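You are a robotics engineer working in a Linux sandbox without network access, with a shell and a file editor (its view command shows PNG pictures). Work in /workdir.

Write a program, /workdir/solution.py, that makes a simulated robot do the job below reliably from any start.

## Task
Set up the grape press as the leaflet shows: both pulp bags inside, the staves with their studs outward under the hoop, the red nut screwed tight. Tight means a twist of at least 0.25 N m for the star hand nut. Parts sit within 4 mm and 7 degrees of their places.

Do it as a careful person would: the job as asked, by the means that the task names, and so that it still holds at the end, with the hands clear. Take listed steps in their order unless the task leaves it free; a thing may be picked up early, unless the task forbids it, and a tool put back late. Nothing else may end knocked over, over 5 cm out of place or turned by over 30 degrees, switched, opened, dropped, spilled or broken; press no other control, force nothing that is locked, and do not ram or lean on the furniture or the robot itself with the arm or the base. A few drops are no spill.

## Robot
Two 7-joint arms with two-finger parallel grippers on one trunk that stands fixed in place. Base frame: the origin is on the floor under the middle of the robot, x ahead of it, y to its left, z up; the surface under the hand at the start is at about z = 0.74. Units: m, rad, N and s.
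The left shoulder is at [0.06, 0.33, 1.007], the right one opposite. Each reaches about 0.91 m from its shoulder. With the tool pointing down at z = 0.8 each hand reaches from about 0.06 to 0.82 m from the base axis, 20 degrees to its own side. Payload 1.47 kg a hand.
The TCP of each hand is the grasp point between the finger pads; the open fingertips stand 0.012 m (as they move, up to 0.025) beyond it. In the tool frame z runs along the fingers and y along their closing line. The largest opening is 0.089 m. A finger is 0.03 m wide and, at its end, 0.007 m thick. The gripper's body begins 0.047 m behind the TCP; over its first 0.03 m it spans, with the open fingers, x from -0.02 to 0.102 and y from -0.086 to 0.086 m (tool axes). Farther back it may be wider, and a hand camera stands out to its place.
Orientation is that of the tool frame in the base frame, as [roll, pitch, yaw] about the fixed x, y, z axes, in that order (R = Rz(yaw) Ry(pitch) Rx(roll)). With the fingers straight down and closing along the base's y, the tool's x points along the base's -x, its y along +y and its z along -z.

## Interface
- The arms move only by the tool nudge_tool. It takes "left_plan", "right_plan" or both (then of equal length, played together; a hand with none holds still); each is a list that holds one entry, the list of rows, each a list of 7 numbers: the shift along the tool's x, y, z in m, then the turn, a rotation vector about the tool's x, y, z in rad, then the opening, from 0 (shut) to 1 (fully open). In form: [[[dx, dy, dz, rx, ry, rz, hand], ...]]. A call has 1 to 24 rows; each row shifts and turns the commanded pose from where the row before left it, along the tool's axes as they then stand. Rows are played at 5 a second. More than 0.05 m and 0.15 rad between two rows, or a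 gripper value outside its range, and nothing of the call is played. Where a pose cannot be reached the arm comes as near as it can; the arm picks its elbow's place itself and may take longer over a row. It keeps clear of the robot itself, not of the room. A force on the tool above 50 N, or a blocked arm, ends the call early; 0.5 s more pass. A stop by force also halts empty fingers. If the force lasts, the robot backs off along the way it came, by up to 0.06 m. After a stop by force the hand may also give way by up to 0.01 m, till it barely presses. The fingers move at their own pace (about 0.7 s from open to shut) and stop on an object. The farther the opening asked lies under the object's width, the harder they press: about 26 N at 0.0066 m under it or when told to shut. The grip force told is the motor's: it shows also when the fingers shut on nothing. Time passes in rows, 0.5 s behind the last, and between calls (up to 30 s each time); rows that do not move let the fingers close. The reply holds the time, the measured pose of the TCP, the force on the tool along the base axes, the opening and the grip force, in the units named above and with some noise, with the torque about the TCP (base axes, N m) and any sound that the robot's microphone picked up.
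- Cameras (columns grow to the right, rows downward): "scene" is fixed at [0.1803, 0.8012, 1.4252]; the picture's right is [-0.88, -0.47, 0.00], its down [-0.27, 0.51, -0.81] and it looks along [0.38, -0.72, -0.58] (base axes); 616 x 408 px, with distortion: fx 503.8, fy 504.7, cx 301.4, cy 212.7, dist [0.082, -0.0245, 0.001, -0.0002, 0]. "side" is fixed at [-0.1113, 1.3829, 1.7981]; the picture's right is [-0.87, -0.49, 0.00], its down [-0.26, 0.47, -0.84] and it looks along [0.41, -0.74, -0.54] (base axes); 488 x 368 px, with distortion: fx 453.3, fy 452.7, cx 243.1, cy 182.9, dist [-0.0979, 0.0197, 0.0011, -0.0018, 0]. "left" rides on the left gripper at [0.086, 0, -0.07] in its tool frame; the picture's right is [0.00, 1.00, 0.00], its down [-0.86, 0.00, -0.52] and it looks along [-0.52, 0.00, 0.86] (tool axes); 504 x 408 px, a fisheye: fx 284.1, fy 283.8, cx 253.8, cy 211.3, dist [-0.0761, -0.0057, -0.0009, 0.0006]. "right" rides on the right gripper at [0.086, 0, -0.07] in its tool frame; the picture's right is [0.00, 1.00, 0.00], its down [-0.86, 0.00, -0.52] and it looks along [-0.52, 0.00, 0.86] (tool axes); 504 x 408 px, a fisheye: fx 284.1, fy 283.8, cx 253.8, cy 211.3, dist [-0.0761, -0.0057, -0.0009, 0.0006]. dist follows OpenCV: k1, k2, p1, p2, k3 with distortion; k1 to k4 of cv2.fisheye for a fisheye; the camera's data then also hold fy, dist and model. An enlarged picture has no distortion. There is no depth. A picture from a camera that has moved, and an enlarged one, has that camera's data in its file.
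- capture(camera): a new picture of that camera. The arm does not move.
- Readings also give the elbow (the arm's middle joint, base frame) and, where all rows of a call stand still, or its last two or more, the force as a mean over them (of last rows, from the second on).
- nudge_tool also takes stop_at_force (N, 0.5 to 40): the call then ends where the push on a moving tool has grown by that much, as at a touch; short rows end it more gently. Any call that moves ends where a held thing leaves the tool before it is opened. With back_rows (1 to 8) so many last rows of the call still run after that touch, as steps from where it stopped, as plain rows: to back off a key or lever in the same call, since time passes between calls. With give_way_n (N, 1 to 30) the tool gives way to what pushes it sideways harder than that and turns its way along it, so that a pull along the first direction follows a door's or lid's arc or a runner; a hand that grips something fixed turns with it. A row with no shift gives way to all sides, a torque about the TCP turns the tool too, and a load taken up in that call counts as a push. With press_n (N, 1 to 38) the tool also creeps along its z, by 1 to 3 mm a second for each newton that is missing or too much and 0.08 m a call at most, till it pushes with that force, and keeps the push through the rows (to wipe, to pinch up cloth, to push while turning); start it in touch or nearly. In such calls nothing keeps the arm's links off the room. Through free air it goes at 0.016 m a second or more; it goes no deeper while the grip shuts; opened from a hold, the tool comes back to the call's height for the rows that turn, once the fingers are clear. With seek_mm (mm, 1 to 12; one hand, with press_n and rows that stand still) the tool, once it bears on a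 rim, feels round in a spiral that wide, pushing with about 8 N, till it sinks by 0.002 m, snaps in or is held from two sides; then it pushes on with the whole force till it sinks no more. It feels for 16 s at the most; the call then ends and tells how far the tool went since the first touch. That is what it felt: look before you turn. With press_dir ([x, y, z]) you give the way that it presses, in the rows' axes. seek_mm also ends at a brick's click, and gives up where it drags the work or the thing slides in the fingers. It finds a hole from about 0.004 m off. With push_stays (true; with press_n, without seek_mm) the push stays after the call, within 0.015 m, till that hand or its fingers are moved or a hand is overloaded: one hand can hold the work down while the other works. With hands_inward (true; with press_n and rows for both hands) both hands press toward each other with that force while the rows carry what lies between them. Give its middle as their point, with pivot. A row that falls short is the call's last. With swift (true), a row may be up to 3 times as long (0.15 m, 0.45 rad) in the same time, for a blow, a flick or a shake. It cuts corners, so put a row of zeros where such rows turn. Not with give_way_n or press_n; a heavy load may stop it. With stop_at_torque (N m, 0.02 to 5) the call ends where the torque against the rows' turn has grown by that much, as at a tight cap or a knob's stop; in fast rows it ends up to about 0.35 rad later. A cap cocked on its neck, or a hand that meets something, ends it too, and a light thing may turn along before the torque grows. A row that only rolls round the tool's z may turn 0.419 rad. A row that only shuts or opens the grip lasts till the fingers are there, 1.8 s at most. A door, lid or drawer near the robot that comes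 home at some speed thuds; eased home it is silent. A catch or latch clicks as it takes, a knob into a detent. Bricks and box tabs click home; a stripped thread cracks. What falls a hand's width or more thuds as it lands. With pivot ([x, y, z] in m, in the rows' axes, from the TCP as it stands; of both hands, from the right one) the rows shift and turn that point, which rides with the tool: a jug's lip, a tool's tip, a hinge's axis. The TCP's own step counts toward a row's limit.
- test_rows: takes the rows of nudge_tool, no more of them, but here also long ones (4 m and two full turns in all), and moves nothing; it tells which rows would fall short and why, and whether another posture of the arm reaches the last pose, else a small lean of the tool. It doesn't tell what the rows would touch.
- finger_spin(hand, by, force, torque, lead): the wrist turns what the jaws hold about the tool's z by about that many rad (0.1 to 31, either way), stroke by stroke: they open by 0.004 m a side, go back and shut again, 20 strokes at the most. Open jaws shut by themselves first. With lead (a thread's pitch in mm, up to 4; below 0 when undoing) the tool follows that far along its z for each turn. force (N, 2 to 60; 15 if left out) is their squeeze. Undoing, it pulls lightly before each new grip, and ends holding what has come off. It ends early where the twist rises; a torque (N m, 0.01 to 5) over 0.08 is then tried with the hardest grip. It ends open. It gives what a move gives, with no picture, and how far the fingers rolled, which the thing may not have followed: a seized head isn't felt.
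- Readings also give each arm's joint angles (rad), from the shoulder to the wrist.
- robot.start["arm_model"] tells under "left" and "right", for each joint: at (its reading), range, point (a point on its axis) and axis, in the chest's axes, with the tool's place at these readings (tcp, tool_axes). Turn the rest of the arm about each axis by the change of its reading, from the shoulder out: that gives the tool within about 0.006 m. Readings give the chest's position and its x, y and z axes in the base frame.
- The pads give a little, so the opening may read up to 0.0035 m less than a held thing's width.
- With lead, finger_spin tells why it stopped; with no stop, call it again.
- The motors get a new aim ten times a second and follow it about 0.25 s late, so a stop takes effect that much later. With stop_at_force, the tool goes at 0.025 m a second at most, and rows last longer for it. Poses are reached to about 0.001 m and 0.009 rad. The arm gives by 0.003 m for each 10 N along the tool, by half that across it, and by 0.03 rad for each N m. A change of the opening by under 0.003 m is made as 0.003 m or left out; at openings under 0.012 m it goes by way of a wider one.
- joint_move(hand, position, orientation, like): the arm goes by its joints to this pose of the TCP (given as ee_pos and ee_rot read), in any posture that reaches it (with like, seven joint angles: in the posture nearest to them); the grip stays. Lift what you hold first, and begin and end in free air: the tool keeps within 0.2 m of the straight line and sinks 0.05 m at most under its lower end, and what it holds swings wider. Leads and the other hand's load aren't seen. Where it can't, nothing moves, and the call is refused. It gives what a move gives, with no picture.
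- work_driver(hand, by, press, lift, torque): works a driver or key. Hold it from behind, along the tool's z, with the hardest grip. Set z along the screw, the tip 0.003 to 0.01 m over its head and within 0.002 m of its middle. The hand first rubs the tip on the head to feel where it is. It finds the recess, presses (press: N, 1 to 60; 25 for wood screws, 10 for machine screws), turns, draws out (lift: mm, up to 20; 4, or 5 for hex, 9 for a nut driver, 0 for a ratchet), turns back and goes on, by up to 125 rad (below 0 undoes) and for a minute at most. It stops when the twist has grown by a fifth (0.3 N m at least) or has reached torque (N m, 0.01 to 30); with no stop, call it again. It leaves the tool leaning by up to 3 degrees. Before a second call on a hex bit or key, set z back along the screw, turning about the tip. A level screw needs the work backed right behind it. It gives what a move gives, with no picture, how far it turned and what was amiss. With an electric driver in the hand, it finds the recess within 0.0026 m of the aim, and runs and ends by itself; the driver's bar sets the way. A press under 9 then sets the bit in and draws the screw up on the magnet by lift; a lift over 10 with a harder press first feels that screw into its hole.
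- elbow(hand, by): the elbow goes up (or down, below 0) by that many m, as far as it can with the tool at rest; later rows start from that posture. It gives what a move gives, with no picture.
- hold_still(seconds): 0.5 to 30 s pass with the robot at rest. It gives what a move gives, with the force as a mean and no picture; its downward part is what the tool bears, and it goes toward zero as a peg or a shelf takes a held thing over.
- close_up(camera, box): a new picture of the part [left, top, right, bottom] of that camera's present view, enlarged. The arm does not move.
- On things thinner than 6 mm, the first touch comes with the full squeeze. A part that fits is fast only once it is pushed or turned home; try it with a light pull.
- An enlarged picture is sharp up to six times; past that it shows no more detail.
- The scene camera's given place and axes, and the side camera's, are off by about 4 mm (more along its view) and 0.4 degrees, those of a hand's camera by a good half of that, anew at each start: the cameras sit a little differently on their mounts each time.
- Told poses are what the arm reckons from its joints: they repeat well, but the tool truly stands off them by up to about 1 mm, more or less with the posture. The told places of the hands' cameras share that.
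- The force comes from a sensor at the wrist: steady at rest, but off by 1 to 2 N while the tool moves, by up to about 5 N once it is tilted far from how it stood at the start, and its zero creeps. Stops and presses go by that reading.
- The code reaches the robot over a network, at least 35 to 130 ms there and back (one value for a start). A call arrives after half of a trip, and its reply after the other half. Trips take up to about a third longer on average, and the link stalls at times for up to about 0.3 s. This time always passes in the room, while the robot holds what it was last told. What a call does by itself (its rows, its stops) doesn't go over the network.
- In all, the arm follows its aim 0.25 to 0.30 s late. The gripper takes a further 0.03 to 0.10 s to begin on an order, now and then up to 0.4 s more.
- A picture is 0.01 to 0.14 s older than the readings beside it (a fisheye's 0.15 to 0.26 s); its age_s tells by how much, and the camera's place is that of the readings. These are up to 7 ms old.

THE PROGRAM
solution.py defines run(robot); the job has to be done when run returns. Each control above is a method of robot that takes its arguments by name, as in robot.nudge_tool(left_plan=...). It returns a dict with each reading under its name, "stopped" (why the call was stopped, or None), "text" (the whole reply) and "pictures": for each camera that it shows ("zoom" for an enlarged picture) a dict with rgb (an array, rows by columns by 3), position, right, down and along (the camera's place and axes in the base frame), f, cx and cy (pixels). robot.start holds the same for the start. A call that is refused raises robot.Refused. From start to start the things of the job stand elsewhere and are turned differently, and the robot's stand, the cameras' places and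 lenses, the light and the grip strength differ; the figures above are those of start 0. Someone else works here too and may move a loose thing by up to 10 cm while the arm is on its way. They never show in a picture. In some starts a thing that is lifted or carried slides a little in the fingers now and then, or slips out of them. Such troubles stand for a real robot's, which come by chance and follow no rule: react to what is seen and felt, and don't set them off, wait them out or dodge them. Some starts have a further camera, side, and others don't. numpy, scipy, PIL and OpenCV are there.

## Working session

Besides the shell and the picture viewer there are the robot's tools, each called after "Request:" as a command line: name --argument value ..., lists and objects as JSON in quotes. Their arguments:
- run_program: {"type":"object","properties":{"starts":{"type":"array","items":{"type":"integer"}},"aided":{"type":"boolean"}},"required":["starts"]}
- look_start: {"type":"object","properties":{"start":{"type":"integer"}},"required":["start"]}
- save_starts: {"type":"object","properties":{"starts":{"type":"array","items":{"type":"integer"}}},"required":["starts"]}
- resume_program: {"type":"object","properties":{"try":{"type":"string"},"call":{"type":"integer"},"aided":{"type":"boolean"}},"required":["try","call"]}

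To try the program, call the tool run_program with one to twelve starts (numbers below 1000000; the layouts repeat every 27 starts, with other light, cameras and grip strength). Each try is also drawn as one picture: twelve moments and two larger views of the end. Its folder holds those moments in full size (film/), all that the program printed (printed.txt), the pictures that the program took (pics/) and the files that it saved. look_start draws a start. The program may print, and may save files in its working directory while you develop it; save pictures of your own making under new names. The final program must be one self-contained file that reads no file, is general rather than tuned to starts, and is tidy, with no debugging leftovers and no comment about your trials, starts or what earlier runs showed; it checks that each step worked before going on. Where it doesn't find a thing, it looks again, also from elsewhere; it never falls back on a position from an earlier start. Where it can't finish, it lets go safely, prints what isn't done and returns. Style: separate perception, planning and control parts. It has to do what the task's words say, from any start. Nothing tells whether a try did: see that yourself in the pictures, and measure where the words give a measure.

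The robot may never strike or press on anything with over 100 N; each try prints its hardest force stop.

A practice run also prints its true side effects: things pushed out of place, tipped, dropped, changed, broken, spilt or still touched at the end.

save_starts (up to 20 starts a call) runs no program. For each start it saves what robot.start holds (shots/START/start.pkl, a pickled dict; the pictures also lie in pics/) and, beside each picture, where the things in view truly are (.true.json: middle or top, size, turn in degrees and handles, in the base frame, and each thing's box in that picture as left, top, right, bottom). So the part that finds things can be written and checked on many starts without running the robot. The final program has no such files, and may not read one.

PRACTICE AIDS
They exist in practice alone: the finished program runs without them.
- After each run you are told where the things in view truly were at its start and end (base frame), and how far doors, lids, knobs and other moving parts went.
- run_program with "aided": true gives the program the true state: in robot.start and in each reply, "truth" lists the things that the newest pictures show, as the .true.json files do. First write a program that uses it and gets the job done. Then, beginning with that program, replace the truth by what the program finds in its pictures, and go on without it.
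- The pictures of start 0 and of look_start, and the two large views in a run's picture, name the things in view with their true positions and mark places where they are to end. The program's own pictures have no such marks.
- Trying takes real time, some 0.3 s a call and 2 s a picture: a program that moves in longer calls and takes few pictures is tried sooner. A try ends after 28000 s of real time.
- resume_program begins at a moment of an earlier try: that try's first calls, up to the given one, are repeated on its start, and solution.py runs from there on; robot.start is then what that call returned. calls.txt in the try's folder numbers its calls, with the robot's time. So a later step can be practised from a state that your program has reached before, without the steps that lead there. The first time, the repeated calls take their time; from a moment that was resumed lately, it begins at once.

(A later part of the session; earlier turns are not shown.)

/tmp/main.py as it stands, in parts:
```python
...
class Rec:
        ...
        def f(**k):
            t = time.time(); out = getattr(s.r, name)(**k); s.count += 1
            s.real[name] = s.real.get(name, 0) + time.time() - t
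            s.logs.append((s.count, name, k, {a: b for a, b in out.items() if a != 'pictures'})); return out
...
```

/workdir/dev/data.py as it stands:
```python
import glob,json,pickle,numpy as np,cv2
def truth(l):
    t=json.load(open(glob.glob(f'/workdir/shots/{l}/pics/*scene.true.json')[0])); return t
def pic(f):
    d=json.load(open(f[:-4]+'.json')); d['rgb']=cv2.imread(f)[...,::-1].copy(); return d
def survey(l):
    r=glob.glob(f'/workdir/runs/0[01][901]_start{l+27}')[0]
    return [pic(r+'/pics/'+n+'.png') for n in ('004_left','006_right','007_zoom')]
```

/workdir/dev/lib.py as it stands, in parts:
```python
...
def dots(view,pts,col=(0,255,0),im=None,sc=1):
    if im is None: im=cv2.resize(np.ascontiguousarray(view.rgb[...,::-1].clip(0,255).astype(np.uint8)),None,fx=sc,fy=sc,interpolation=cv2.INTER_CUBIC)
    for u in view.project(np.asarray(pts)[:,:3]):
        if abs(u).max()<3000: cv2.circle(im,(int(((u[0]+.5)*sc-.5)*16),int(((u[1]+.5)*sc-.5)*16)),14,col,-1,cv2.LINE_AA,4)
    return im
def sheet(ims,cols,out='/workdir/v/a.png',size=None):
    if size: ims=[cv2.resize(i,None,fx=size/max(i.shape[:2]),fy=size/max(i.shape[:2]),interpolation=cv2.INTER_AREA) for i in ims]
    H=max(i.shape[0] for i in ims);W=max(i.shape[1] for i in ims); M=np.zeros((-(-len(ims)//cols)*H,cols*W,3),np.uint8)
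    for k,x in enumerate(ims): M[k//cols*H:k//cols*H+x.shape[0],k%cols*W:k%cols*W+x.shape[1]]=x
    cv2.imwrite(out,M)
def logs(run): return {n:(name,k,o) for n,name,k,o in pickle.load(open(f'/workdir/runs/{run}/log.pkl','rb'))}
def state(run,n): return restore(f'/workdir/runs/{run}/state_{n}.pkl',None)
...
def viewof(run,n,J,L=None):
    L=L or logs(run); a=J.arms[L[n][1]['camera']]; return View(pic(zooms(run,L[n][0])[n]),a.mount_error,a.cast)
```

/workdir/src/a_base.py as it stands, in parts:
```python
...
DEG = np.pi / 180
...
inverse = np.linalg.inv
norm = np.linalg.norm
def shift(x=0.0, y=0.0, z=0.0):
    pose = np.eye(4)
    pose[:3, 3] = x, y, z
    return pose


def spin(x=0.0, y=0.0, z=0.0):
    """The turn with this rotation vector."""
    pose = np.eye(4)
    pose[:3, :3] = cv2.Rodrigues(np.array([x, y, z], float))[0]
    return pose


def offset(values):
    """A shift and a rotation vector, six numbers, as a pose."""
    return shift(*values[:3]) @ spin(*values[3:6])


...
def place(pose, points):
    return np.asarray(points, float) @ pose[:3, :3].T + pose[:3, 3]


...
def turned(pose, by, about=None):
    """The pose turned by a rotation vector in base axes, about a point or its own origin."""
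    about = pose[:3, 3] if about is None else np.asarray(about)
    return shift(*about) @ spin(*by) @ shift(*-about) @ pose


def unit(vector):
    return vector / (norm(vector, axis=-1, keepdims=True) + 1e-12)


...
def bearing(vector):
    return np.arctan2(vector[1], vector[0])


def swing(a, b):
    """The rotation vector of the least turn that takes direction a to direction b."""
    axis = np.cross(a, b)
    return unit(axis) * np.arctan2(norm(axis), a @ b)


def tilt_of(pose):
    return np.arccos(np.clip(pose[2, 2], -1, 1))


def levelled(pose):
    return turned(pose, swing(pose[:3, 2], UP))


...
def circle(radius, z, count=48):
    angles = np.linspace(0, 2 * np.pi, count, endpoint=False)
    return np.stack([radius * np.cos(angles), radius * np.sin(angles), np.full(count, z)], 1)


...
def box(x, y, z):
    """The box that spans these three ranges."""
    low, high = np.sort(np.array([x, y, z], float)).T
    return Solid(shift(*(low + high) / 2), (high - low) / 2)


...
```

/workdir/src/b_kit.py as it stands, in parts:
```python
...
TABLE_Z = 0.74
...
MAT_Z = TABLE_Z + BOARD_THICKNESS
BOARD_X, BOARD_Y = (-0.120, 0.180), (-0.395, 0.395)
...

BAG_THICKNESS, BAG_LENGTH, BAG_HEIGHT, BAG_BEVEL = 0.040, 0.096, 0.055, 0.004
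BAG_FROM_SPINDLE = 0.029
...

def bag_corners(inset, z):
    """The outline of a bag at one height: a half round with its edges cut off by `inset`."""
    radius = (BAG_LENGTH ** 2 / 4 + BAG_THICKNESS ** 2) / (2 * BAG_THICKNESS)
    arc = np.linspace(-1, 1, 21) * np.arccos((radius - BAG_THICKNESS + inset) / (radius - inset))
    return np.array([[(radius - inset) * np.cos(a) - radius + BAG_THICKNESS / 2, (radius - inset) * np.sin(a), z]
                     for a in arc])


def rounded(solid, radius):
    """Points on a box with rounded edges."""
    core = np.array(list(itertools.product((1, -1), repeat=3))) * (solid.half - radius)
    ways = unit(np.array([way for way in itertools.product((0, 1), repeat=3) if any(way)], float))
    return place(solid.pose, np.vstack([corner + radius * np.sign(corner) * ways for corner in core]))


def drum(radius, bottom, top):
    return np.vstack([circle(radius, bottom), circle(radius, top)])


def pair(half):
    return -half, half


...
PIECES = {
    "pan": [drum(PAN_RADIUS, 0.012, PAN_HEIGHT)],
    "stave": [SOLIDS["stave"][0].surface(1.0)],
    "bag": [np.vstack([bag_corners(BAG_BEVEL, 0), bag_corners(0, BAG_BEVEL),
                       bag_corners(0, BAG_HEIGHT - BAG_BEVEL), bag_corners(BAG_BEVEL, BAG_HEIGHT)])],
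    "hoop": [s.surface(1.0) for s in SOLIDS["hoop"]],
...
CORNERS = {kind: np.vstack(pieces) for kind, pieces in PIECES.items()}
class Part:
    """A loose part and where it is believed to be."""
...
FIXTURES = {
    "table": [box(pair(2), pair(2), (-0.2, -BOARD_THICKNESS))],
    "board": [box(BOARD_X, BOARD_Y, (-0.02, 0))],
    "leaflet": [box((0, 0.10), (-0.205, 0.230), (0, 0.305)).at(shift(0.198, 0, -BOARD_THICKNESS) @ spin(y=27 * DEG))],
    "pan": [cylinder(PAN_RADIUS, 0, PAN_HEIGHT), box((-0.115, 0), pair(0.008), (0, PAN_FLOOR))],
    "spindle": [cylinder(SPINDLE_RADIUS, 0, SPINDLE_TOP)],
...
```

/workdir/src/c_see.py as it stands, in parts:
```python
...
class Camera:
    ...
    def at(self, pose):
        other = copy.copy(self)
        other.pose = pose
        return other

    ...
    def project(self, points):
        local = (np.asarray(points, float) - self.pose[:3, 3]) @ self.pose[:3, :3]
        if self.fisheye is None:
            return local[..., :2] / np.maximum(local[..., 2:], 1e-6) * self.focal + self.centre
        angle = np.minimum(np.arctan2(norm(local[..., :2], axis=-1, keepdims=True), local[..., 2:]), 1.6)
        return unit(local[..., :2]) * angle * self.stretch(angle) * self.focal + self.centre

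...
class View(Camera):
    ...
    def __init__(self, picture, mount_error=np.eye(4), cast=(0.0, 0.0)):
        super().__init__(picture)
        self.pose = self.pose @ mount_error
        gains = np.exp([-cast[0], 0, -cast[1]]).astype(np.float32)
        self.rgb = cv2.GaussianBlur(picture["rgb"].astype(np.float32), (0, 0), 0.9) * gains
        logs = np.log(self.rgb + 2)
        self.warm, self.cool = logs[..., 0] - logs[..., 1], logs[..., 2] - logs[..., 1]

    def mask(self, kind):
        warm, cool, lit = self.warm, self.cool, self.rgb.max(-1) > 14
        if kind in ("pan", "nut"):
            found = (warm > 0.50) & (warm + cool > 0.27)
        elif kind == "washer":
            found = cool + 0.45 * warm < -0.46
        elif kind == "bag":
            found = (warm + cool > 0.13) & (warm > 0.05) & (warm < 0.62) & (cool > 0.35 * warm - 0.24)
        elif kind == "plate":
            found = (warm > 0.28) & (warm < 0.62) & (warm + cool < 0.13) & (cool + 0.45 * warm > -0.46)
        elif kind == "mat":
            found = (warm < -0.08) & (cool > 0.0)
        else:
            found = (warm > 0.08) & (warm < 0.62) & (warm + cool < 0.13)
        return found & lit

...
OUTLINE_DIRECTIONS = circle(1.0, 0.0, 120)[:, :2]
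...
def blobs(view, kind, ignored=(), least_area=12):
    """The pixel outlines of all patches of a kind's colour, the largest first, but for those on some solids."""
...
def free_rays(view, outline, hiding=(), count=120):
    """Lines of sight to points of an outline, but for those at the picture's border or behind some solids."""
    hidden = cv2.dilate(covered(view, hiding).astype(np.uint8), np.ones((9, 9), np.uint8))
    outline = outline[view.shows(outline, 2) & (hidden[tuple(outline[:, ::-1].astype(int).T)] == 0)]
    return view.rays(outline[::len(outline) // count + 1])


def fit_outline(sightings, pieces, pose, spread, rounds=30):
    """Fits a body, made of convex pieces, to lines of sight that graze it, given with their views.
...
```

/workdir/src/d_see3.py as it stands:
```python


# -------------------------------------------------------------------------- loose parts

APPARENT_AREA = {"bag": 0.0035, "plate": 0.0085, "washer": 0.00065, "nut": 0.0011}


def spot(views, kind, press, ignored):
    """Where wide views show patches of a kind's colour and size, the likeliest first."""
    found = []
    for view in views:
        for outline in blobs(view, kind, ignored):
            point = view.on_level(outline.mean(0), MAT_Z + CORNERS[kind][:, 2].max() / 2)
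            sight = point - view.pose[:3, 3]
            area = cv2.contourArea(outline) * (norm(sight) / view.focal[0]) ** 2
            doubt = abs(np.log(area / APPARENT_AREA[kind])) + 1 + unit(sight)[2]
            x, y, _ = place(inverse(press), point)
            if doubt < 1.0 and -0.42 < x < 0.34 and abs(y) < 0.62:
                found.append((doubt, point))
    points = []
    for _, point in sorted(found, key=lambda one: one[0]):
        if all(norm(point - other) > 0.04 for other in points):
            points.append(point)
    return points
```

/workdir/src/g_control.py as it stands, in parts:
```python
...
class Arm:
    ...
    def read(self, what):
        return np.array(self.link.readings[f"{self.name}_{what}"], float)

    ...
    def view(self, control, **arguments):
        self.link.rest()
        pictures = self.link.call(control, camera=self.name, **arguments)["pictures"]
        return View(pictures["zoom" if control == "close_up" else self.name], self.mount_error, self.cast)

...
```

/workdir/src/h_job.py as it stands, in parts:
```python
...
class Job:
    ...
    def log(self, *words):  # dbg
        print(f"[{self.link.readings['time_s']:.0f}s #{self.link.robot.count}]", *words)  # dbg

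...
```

```bash
cd /workdir && cat >> src/d_see3.py <<'E'


def support_under(press, point):
    x, y, _ = place(inverse(press), point)
    return MAT_Z if BOARD_X[0] < x < BOARD_X[1] and BOARD_Y[0] < y < BOARD_Y[1] else TABLE_Z


def attitudes(kind):
    """Ways in which a part may lie, to start a fit from."""
    turns = [spin(z=a) for a in np.arange(4) * np.pi / 2]
    if kind == "bag":
        eighths = [spin(z=a) for a in np.arange(8) * np.pi / 4]
        return eighths + [turn @ spin(y=tip) for turn in eighths[:4] for tip in (np.pi / 2, -np.pi / 2)]
    tilts = [np.eye(4)] + [turn @ spin(y=40 * DEG) @ inverse(turn) for turn in turns]
    return {"plate": tilts[:1], "washer": tilts, "nut": [t @ spin(z=a) for t in tilts for a in (0, np.pi / 4)]}[kind]


def sight_part(view, part, ignored, hiding=()):
    """Lines of sight round the patch of the part's colour that is nearest to where it is expected."""
    expected = tuple(view.project(part.middle()))
    scale = norm(part.middle() - view.pose[:3, 3]) / view.focal[0]
    outlines = blobs(view, part.kind, ignored, 0.15 * APPARENT_AREA[part.kind] / scale ** 2)
    if not outlines:
        return None
    rays = free_rays(view, max(outlines, key=lambda o: cv2.pointPolygonTest(o, expected, True)), hiding)
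    return rays if len(rays) > 20 else None


def meeting_point(sightings):
    """The point nearest to the middle lines of sight."""
    across = [np.eye(3) - np.outer(*2 * [unit(rays.max(0) + rays.min(0))]) for _, rays in sightings]
    return np.linalg.solve(sum(across), sum(a @ view.pose[:3, 3] for a, (view, _) in zip(across, sightings)))


def fit_part(sightings, kind, press):
    """A loose part's pose from two close views, and the misfit."""
    middle, pieces = meeting_point(sightings), PIECES[kind]
    spread = [0.02] * 3 + [0.6] * 3
    thinned = [(view, rays[::3]) for view, rays in sightings]
    starts = [shift(*middle) @ attitude @ shift(z=-CORNERS[kind][:, 2].max() / 2) for attitude in attitudes(kind)]
    pose = min((fit_outline(thinned, pieces, start, spread, 14) for start in starts), key=lambda fit: fit[1])[0]
    pose, misfit = fit_outline(sightings, pieces, pose, spread)
    if kind in ("bag", "washer") and pose[2, 2] < 0:
        pose = pose @ shift(z=CORNERS[kind][:, 2].max()) @ spin(x=np.pi)
    if tilt_of(pose) < 25 * DEG:
        flat = levelled(pose)
        flat[2, 3] = support_under(press, flat[:3, 3])
        flat, flat_misfit = fit_outline(sightings, pieces, flat, [0.02, 0.02, 0, 0, 0, 0.6])
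        if flat_misfit < misfit + 0.0002:
            return flat, flat_misfit
    return pose, misfit
E
cd dev; cat > t6.py <<'E'
from lib import *
import sys
def data(st):
    run=f'015_start{st}'; L=logs(run); n=max(int(f.split('_')[-1][:-4]) for f in glob.glob(f'../runs/{run}/state_*')); J=state(run,n)
    return J,[(k,p,[viewof(run,i,J,L) for i in ns]) for k,p,ns in J.found]
def over(v,pose,kind,rays=None):
    im=cv2.resize(np.ascontiguousarray((v.rgb[...,::-1]*1.2).clip(0,255).astype(np.uint8)),None,fx=1,fy=1)
    for pc in PIECES[kind]:
        cv2.polylines(im,[cv2.convexHull((v.project(place(pose,pc))*16).astype(np.int32))],True,(0,255,0),1,cv2.LINE_AA,4)
    if rays is not None: dots(v,v.pose[:3,3]+rays,(255,0,255),im)
    return im
if __name__=='__main__':
  kinds=sys.argv[1].split(','); ims=[]
  for st in (54,55,59,62,67,69,70,77):
    J,D=data(st); ign=[s.at(J.press) for s in FIXTURES['leaflet']+FIXTURES['pan'][:1]]
    T=[t for t in truth(st%27)['things'] if 'bag' in t['name']]
    for k,p,V in D:
        if k not in kinds: continue
        part=Part(k,shift(*p[:2],MAT_Z)); t=time.time()
        S=[(v,sight_part(v,part,ign)) for v in V]
        if any(r is None for _,r in S): print(st,k,'none'); continue
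        pose,m=fit_part(S,k,J.press); part.pose=pose
        tr=min(T,key=lambda t:norm(t['centre']-part.middle()))
        print(st,k,part.middle().round(4),'yaw',round(bearing(pose[:,0])/DEG,1),'tilt',round(tilt_of(pose)/DEG,1),'mis',round(m*1000,2),'t',round(time.time()-t,1),(((part.middle()-tr['centre'])*1000).round(1),tr['yaw'],tr['tilt']) if k=='bag' else '')
        ims+=[over(v,pose,k,r) for v,r in S]
  print(ims[0].shape); sheet(ims,8,size=250 if len(ims)>16 else 400) if len(ims)>16 else sheet(ims,4,size=400)
E
python3 t6.py bag
```

```text
54 bag [0.7329 0.1445 0.7754] yaw -0.2 tilt 5.2 mis 1.05 t 0.3 (array([ 0.9, -0.5, -3.6]), -90.0, 0)
54 bag [0.6054 0.4217 0.7633] yaw -29.4 tilt 75.4 mis 0.85 t 0.2 (array([ 7.4,  2.7, -2.7]), -168.0, 75)
55 bag [0.8009 0.3315 0.7753] yaw -88.4 tilt 9.4 mis 1.09 t 0.2 (array([ 0.9, -1.5, -2.7]), -180.0, 14)
55 bag [0.7334 0.1653 0.7758] yaw 1.2 tilt 5.5 mis 0.66 t 0.2 (array([ 0.4, -0.7, -3.2]), -90.0, 0)
59 bag [0.7832 0.0955 0.776 ] yaw 0.1 tilt 1.8 mis 0.57 t 0.2 (array([ 1.2,  0.5, -3. ]), -90.0, 0)
59 bag [0.7759 0.383  0.7565] yaw -179.6 tilt 89.9 mis 1.77 t 0.2 (array([-1.1,  2. , -3.5]), 0.0, 90)
62 bag [0.763  0.0117 0.775 ] yaw -4.8 tilt 6.7 mis 1.18 t 0.3 (array([-1. , -2.3, -4. ]), -95.0, 0)
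62 bag [0.8481 0.1555 0.7755] yaw -148.1 tilt 13.4 mis 0.46 t 0.3 (array([-0.9, -1.5, -2.5]), 120.0, 15)
67 bag [0.791  0.066  0.7765] yaw 85.2 tilt 2.9 mis 1.03 t 0.2 (array([ 1. , -0. , -2.5]), -5.0, 0)
67 bag [0.8977 0.2929 0.7577] yaw 78.1 tilt 89.0 mis 0.68 t 0.2 (array([ 1.7,  4.9, -2.3]), 84.0, 90)
69 bag [0.8155 0.2278 0.7761] yaw -177.7 tilt 2.3 mis 0.67 t 0.2 (array([ 0.5, -0.2, -2.9]), 93.0, 0)
69 bag [0.8059 0.0693 0.7747] yaw 164.0 tilt 3.0 mis 0.49 t 0.2 (array([ 0.9,  0.3, -4.3]), 74.0, 0)
70 bag [0.7654 0.2955 0.776 ] yaw -99.6 tilt 4.8 mis 0.96 t 0.3 (array([ 0.4, -0.5, -3. ]), 169.0, 0)
70 bag [0.8198 0.5131 0.7795] yaw -16.8 tilt 0.0 mis 0.94 t 0.3 (array([0.8, 3.1, 0.5]), -111.0, 0)
77 bag [0.8571 0.3235 0.7746] yaw 120.9 tilt 9.2 mis 0.81 t 0.2 (array([ 1.1, -1.5, -1.4]), 29.0, 10)
77 bag [0.7561 0.1736 0.776 ] yaw -31.2 tilt 0.9 mis 0.71 t 0.2 (array([ 2.1,  0.6, -3. ]), -122.0, 0)
(504, 504, 3)
```

View /workdir/v/a.png

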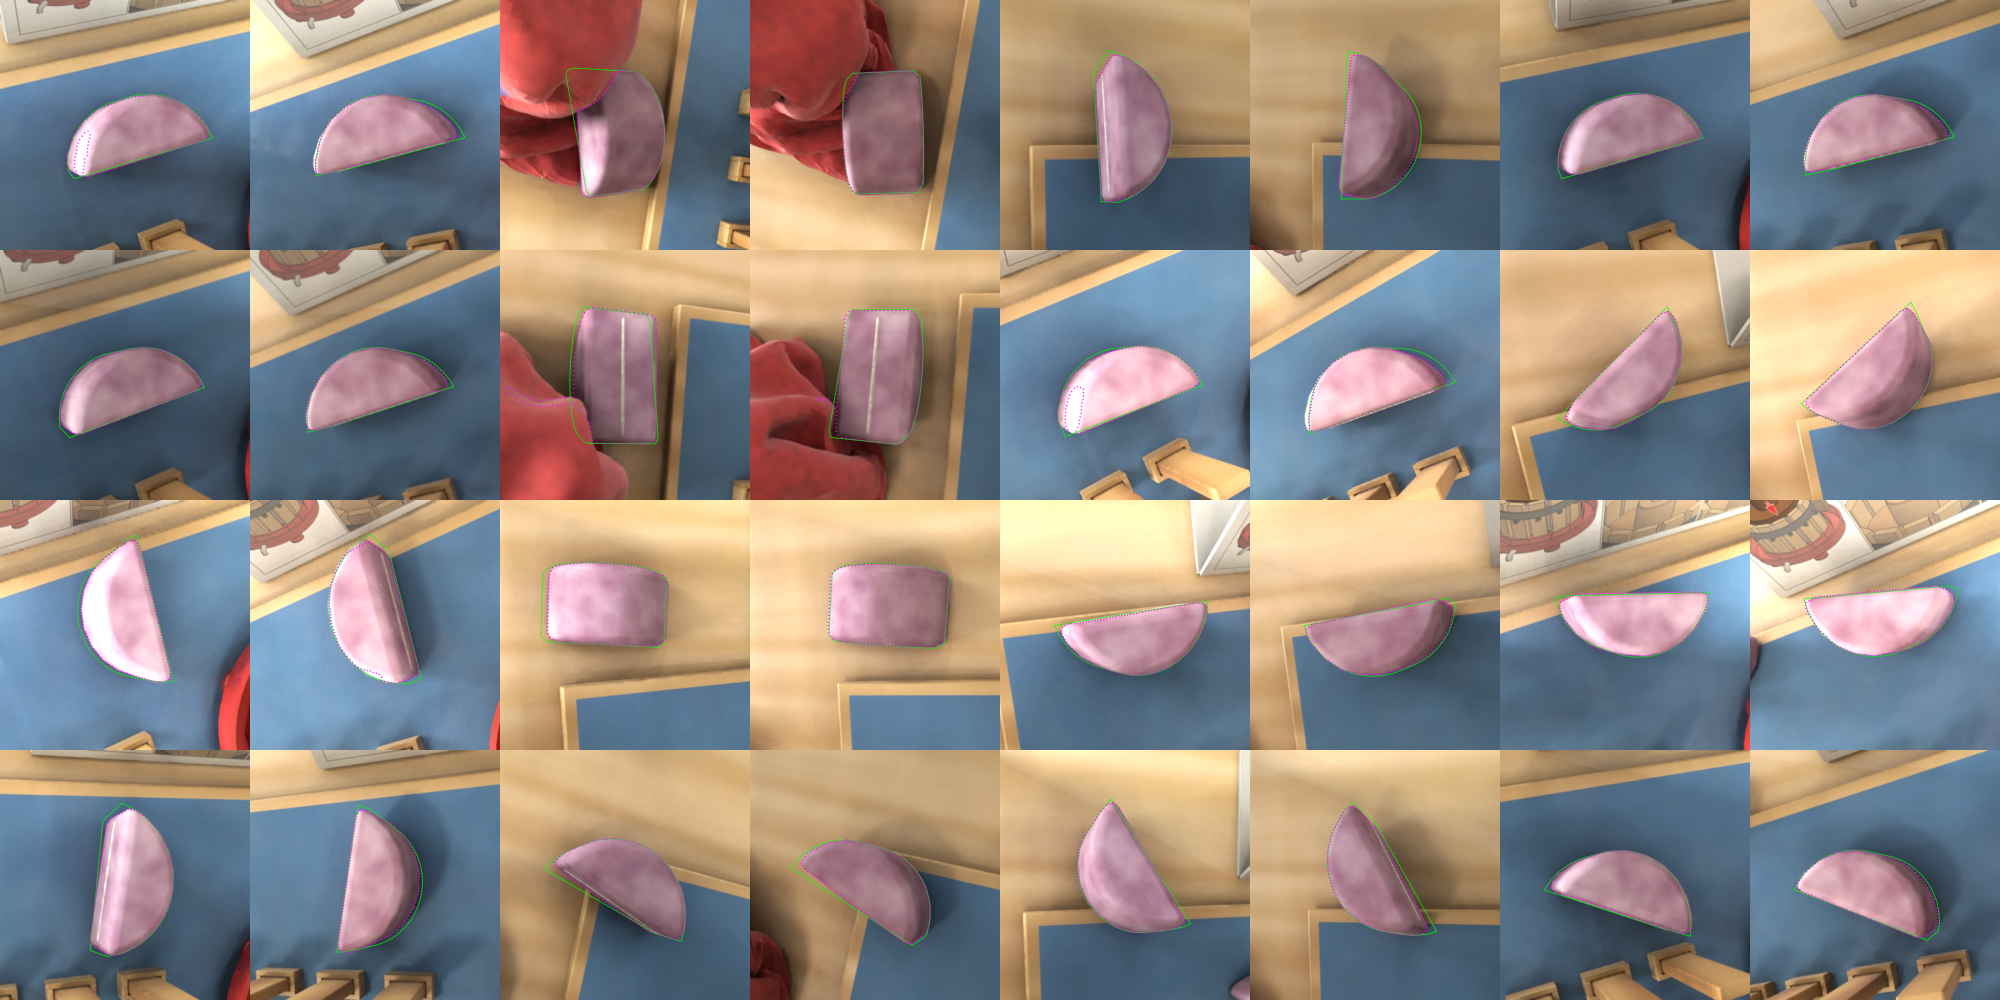

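```bash
cd /workdir && python3 - <<'E'
s=open('src/c_see.py').read()
s=s.replace('''            found = (warm + cool > 0.13) & (warm > 0.05) & (warm < 0.62) & (cool > 0.35 * warm - 0.24)
''','''            found = (warm + cool > 0.13) & (warm > 0.05) & (warm < 0.62) & (cool > 0.35 * warm - 0.24)
            found |= self.burnt
''')
s=s.replace('''        logs = np.log(self.rgb + 2)
''','''        self.burnt = (picture["rgb"][..., 0] > 246) & (picture["rgb"][..., 2] > 0.93 * picture["rgb"][..., 1])
        logs = np.log(self.rgb + 2)
''')
open('src/c_see.py','w').write(s)
E
cd dev; cat > t7.py <<'E'
from t6 import *
items=[]
for st in (54,55,59,62,67,69,70,77):
    J,D=data(st); ign=[s.at(J.press) for s in FIXTURES['leaflet']+FIXTURES['pan'][:1]]
    T=[t for t in truth(st%27)['things'] if 'bag' in t['name']]
    for k,p,V in D:
        if k!='bag': continue
        tr=min(T,key=lambda t:norm(t['centre']-p))
        if norm(np.array(tr['centre'][:2])-(0.598,0.419))<.01 or (st==59 and tr['tilt']): continue
        part=Part(k,shift(*p[:2],MAT_Z)); S=[(v,sight_part(v,part,ign)) for v in V]
        pose,m=fit_part(S,k,J.press)
        if not tr['tilt']: pose=levelled(pose); pose[2,3]=MAT_Z
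        items.append((S,pose,tr))
pickle.dump([([(v.pose,r) for v,r in S],p,t) for S,p,t in items],open('/tmp/bag.pkl','wb'))
def ring(T,L,cut,z,n=21):
    R=(L*L/4+T*T)/(2*T); a=np.linspace(-1,1,n)*np.arccos((R-T+cut)/R)
    P=np.stack([R*np.cos(a)-R+T,R*np.sin(a),np.full(n,z)],1)
    return np.vstack([P,[[0,P[0,1]+cut*.7,z],[0,P[-1,1]-cut*.7,z]]])
def shape(q):
    T,L,cut,s0,s1,z0,z1,H,c=q[:9]
    def lay(s,z): P=ring(T,L,cut,z); P[:,0]=(P[:,0]-c)*s+c-T/2; P[:,1]*=s; return P
    return np.vstack([lay(s0,0),lay(1,z0),lay(1,H-z1),lay(s1,H)])
q0=np.array([.04,.096,.001,.87,.87,.01,.01,.055,.017]); sc=np.array([1,1,1,20,20,1,1,1,1])*1e-3
def res(x):
    C=shape(q0+x[:9]*sc); out=[x[:9]*.1]
    for i,(S,pose,tr) in enumerate(items):
        e=x[9+6*i:15+6*i]*[1e-3,1e-3,1e-3,.02,.02,.02]; P=place(pose@offset(e),C); mid=P.mean(0)
        out.append(x[9+6*i:15+6*i]*([0,0,0,0,0,0] if tr['tilt'] else [0,0,3,30,30,0]))
        for v,rays in S:
            eye=turned(v.pose,swing(v.pose[:3,2],unit(pose[:3,3]-v.pose[:3,3]))); l=rays@eye[:3,:3]; c=place(inverse(eye),P)
            out.append(1000*norm(mid-eye[:3,3])*((l[:,:2]/l[:,2:])@OUTLINE_DIRECTIONS.T-(c[:,:2]/c[:,2:]@OUTLINE_DIRECTIONS.T).max(0)).max(1))
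    return np.concatenate(out)
r=least_squares(res,np.zeros(9+6*len(items)),loss='soft_l1',f_scale=.3,max_nfev=25)
print((q0+r.x[:9]*sc).round(4),np.abs(r.fun).mean())
ims=[]; PIECES['bag']=[shape(q0+r.x[:9]*sc)]
for i,(S,pose,tr) in enumerate(items):
    P=pose@offset(r.x[9+6*i:15+6*i]*[1e-3,1e-3,1e-3,.02,.02,.02]); d=(place(P,[0,0,.0275])-tr['centre'])@P[:3,:3]
    print((d*1000).round(1),round(bearing(P[:,0])/DEG,1),tr['yaw'],round(tilt_of(P)/DEG,1),tr['tilt'])
    if i%3==0: ims+=[over(v,P,'bag')[110:400,80:430] for v,r_ in S]
sheet(ims,5)
E
python3 t7.py
```

```text
[0.0387 0.0949 0.004  0.8956 0.93   0.0089 0.0042 0.0536 0.0161] 0.3368631573225491
[0.7 0.3 0.1] -0.1 -90.0 0.0 0
[ 1.5  0.2 -1.4] -90.0 -180.0 12.5 14
[ 0.2 -1.1  0.2] 0.4 -90.0 0.0 0
[1.  0.7 0.4] -0.0 -90.0 0.0 0
[-1.4 -1.3 -0.6] -4.8 -95.0 0.0 0
[ 2.3  1.  -0.8] -148.3 120.0 14.9 15
[-0.3 -1.1 -1. ] 85.4 -5.0 0.0 0
[ 0.2  1.8 -0.6] 91.4 84.0 90.6 90
[-0.6  0.2  0.6] -177.4 93.0 0.0 0
[ 0.1 -0.7 -0.1] 164.0 74.0 0.0 0
[ 0.2  0.2 -1.1] -101.3 169.0 0.0 0
[0.8 0.6 0.5] -20.8 -111.0 0.0 0
[-0.8 -1.4 -0.1] 118.8 29.0 9.8 10
[1.4 1.3 0.6] -31.2 -122.0 0.0 0
```

View /workdir/v/a.png

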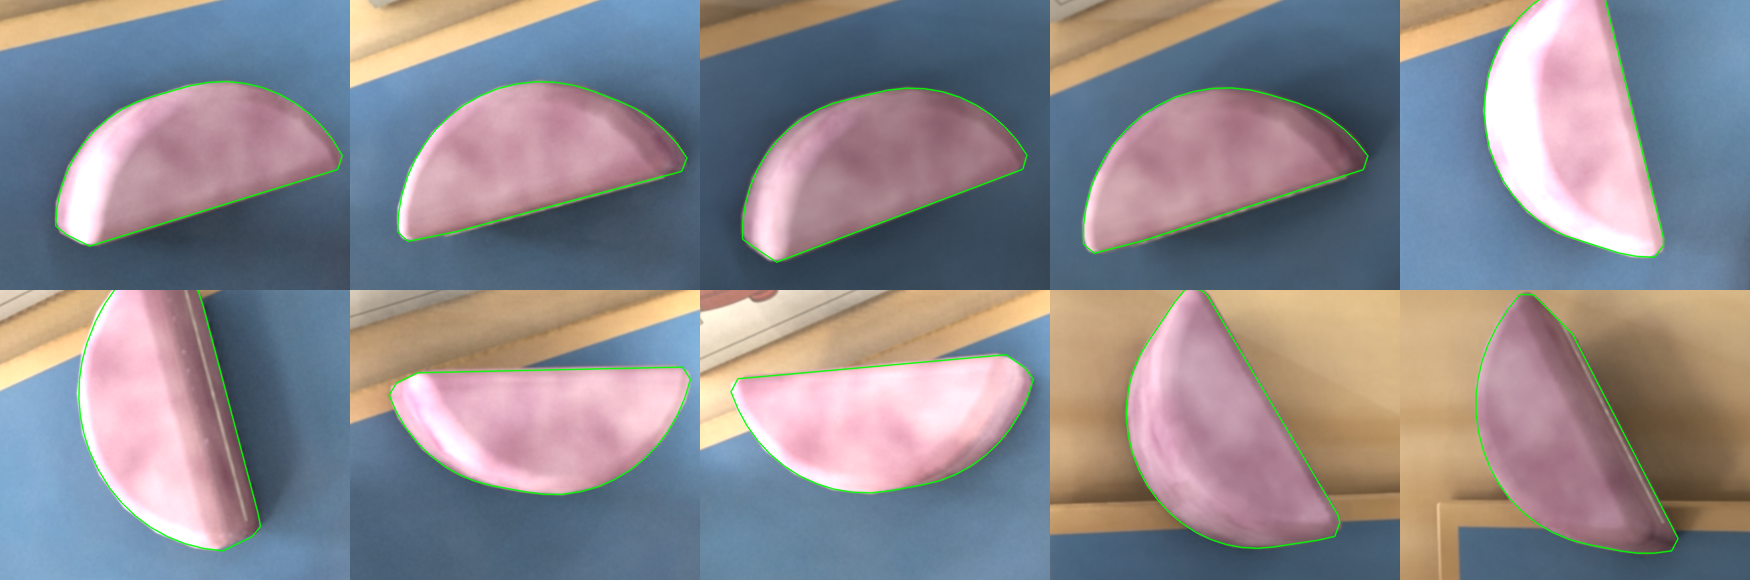

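```bash
cd /workdir && python3 - <<'E'
s=open('src/b_kit.py').read()
a=s.index('def bag_corners'); b=s.index('def rounded(')
s=s[:a]+'''def bag_corners(scale, z):
    """The outline of a bag at one height: a half round with blunt ends."""
    arc = circle(0.0484, z, 48)
    arc = arc[arc[:, 0] > 0.012] - (BAG_FROM_SPINDLE, 0, 0)
    ends = [[x, side * y, z] for side in (1, -1) for x, y in ((-0.0194, 0.0436), (-0.0154, 0.0464))]
    return np.vstack([arc, ends]) * (scale, scale, 1)


'''+s[b:]
s=s.replace('''np.vstack([bag_corners(BAG_BEVEL, 0), bag_corners(0, BAG_BEVEL),
                       bag_corners(0, BAG_HEIGHT - BAG_BEVEL), bag_corners(BAG_BEVEL, BAG_HEIGHT)])''','''np.vstack([bag_corners(0.9, 0.0005), bag_corners(1, BAG_BEVEL),
                       bag_corners(1, BAG_HEIGHT - BAG_BEVEL), bag_corners(0.9, BAG_HEIGHT - 0.0005)])''')
s=s.replace("0.040, 0.096, 0.055, 0.004","0.040, 0.096, 0.055, 0.007")
open('src/b_kit.py','w').write(s)
E
cd dev; python3 t6.py bag | cut -c1-120;  python3 t6.py washer,nut
```

```text
54 bag [0.7327 0.1454 0.7793] yaw -0.1 tilt 0.0 mis 0.24 t 0.2 (array([0.7, 0.4, 0.3]), -90.0, 0)
54 bag [0.6001 0.4205 0.7635] yaw -57.8 tilt 79.0 mis 0.81 t 0.2 (array([ 2.1,  1.5, -2.5]), -168.0, 75)
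55 bag [0.7999 0.3317 0.7775] yaw -90.2 tilt 12.9 mis 0.26 t 0.2 (array([-0.1, -1.3, -0.5]), -180.0, 14)
55 bag [0.7333 0.1649 0.7793] yaw 0.4 tilt 0.0 mis 0.28 t 0.2 (array([ 0.3, -1.1,  0.3]), -90.0, 0)
59 bag [0.7831 0.0957 0.7793] yaw -0.2 tilt 0.0 mis 0.3 t 0.2 (array([1.1, 0.7, 0.3]), -90.0, 0)
59 bag [0.7781 0.382  0.7569] yaw 166.2 tilt 87.4 mis 1.35 t 0.2 (array([ 1.1,  1. , -3.1]), 0.0, 90)
62 bag [0.7625 0.013  0.7792] yaw -4.8 tilt 0.0 mis 0.86 t 0.2 (array([-1.5, -1. ,  0.2]), -95.0, 0)
62 bag [0.8477 0.155  0.7783] yaw -148.3 tilt 14.8 mis 0.34 t 0.2 (array([-1.3, -2. ,  0.3]), 120.0, 15)
67 bag [0.791  0.0656 0.7792] yaw 85.6 tilt 0.0 mis 0.32 t 0.2 (array([ 1. , -0.4,  0.2]), -5.0, 0)
67 bag [0.8974 0.2896 0.7604] yaw 76.4 tilt 89.6 mis 0.42 t 0.2 (array([1.4, 1.6, 0.4]), 84.0, 90)
69 bag [0.8156 0.228  0.7793] yaw -177.4 tilt 0.0 mis 0.3 t 0.2 (array([ 0.6, -0. ,  0.3]), 93.0, 0)
69 bag [0.8051 0.0697 0.7793] yaw 164.1 tilt 0.0 mis 0.22 t 0.2 (array([0.1, 0.7, 0.3]), 74.0, 0)
70 bag [0.765  0.2961 0.7792] yaw -101.8 tilt 0.0 mis 0.3 t 0.2 (array([0. , 0.1, 0.2]), 169.0, 0)
70 bag [0.82   0.5103 0.7793] yaw -21.1 tilt 0.0 mis 0.38 t 0.2 (array([1. , 0.3, 0.3]), -111.0, 0)
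77 bag [0.8578 0.325  0.7764] yaw 118.6 tilt 9.8 mis 0.27 t 0.2 (array([ 1.8, -0. ,  0.4]), 29.0, 10)
77 bag [0.7559 0.1732 0.7793] yaw -32.0 tilt 0.0 mis 0.42 t 0.2 (array([1.9, 0.2, 0.3]), -122.0, 0)
(504, 504, 3)
54 washer [ 0.6749 -0.2955  0.7629] yaw 42.2 tilt 30.0 mis 0.92 t 0.1 
54 nut [ 0.8021 -0.3288  0.7568] yaw 3.5 tilt 26.2 mis 0.98 t 0.3 
55 washer [ 0.6802 -0.4073  0.7496] yaw 96.8 tilt 43.6 mis 1.29 t 0.1 
55 nut [ 0.7619 -0.356   0.765 ] yaw -31.9 tilt 0.0 mis 1.3 t 0.3 
59 washer [ 0.7341 -0.3237  0.758 ] yaw -16.4 tilt 0.0 mis 1.02 t 0.1 
59 nut [ 0.7596 -0.4957  0.7496] yaw 35.6 tilt 6.1 mis 1.09 t 0.3 
62 washer [ 0.8295 -0.405   0.758 ] yaw 11.5 tilt 0.0 mis 0.79 t 0.1 
62 nut [ 0.8532 -0.5012  0.7585] yaw 9.3 tilt 25.6 mis 0.97 t 0.3 
67 washer [ 0.7418 -0.4379  0.7617] yaw 16.2 tilt 29.5 mis 0.93 t 0.1 
67 nut [ 0.8577 -0.3734  0.753 ] yaw -38.5 tilt 0.0 mis 1.11 t 0.3 
69 washer [ 0.793  -0.4841  0.754 ] yaw -6.7 tilt 35.8 mis 0.61 t 0.1 
69 nut [ 0.8689 -0.3573  0.753 ] yaw 34.0 tilt 0.0 mis 1.32 t 0.3 
70 washer [ 0.7003 -0.3322  0.746 ] yaw 14.0 tilt 0.0 mis 0.63 t 0.1 
70 nut [ 0.7687 -0.1623  0.765 ] yaw 38.3 tilt 0.0 mis 1.71 t 0.3 
77 washer [ 0.8108 -0.4165  0.7545] yaw -1.5 tilt 42.6 mis 0.96 t 0.1 
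77 nut [ 0.7072 -0.4247  0.755 ] yaw 41.8 tilt 29.3 mis 0.94 t 0.2 
(504, 504, 3)
```

View /workdir/v/a.png

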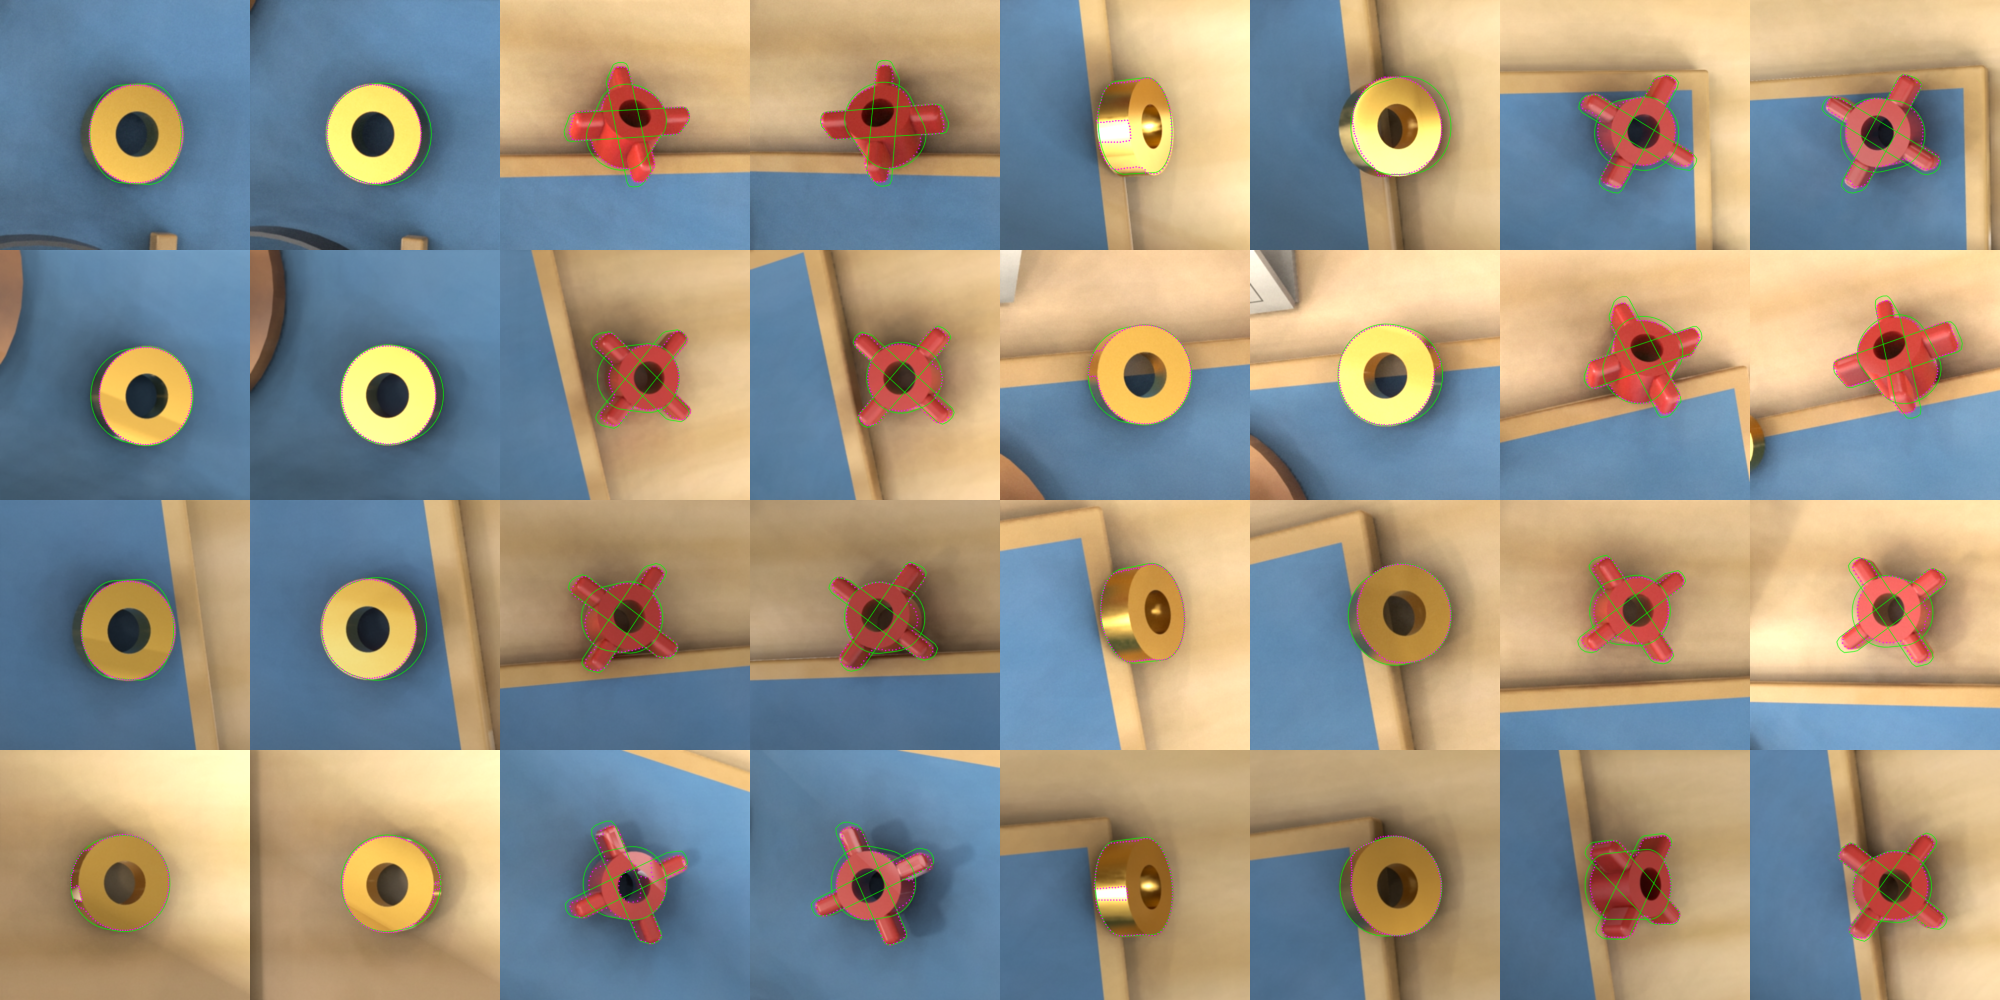

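```bash
cd /workdir && python3 - <<'E'
s=open('src/c_see.py').read()
s=s.replace('''        if kind in ("pan", "nut"):
            found = (warm > 0.50) & (warm + cool > 0.27)
''','''        if kind == "nut" and self.fisheye is None:
            found = (warm > 0.25) & (warm + cool > 0.24)
        elif kind in ("pan", "nut"):
            found = (warm > 0.50) & (warm + cool > 0.27)
''')
open('src/c_see.py','w').write(s)
E
cd dev; cat > t7.py <<'E'
from t6 import *
items=[]
for st in (54,55,59,62,67,69,70,77):
    J,D=data(st); ign=[s.at(J.press) for s in FIXTURES['leaflet']+FIXTURES['pan'][:1]]
    for k,p,V in D:
        if k!='nut': continue
        part=Part(k,shift(*p[:2],MAT_Z)); S=[(v,sight_part(v,part,ign)) for v in V]
        pose,m=fit_part(S,k,J.press); flat=tilt_of(pose)<10*DEG
        if flat: pose=levelled(pose); pose[2,3]=support_under(J.press,pose[:3,3])
        items.append((S,pose,flat))
def shape(q):
    R,H,WR,WT,WB,WTop,rd=q
    return [drum(R,0,H)]+[rounded(box(pair(WR),pair(WT/2),(WB,WTop)).at(spin(z=a)),rd) for a in (0,np.pi/2)]
q0=np.array([.015,.026,.029,.008,.008,.026,.003]); n=len(q0)
def res(x):
    Cs=shape(q0+x[:n]*1e-3); out=[x[:n]*.1]
    for i,(S,pose,flat) in enumerate(items):
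        e=x[n+6*i:n+6+6*i]*[1e-3,1e-3,1e-3,.02,.02,.02]
        out.append(x[n+6*i:n+6+6*i]*([0,0,0,0,0,0] if not flat else [0,0,3,30,30,0]))
        for v,rays in S:
            eye=turned(v.pose,swing(v.pose[:3,2],unit(pose[:3,3]-v.pose[:3,3]))); l=rays@eye[:3,:3]; g=[]
            for C in Cs:
                c=place(inverse(eye)@pose@offset(e),C); g.append(((l[:,:2]/l[:,2:])@OUTLINE_DIRECTIONS.T-(c[:,:2]/c[:,2:]@OUTLINE_DIRECTIONS.T).max(0)).max(1))
            out.append(1000*norm(pose[:3,3]-eye[:3,3])*np.min(g,0))
    return np.concatenate(out)
r=least_squares(res,np.zeros(n+6*len(items)),loss='soft_l1',f_scale=.3,max_nfev=25)
print((q0+r.x[:n]*1e-3).round(4),np.abs(r.fun).mean())
ims=[]; PIECES['nut']=shape(q0+r.x[:n]*1e-3); H=q0[1]+r.x[1]*1e-3
for i,(S,pose,flat) in enumerate(items):
    P=pose@offset(r.x[n+6*i:n+6+6*i]*[1e-3,1e-3,1e-3,.02,.02,.02])
    print(round(tilt_of(P)/DEG,1),round(place(P,np.vstack(PIECES['nut']))[:,2].min(),4),end='; ')
    ims+=[dots(v,place(P,circle(.0066,H,24)),(255,255,0),over(v,P,'nut'))[100:400,100:400] for v,r_ in S]
sheet(ims,6)
E
python3 t7.py
```

```text
[0.0148 0.0244 0.0276 0.0071 0.0086 0.024  0.0022] 0.2975048747048855
32.1 0.7421; 0.0 0.7519; 0.0 0.7404; 32.0 0.7422; 0.0 0.7425; 0.0 0.7409; 0.0 0.7534; 30.7 0.74; 
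```

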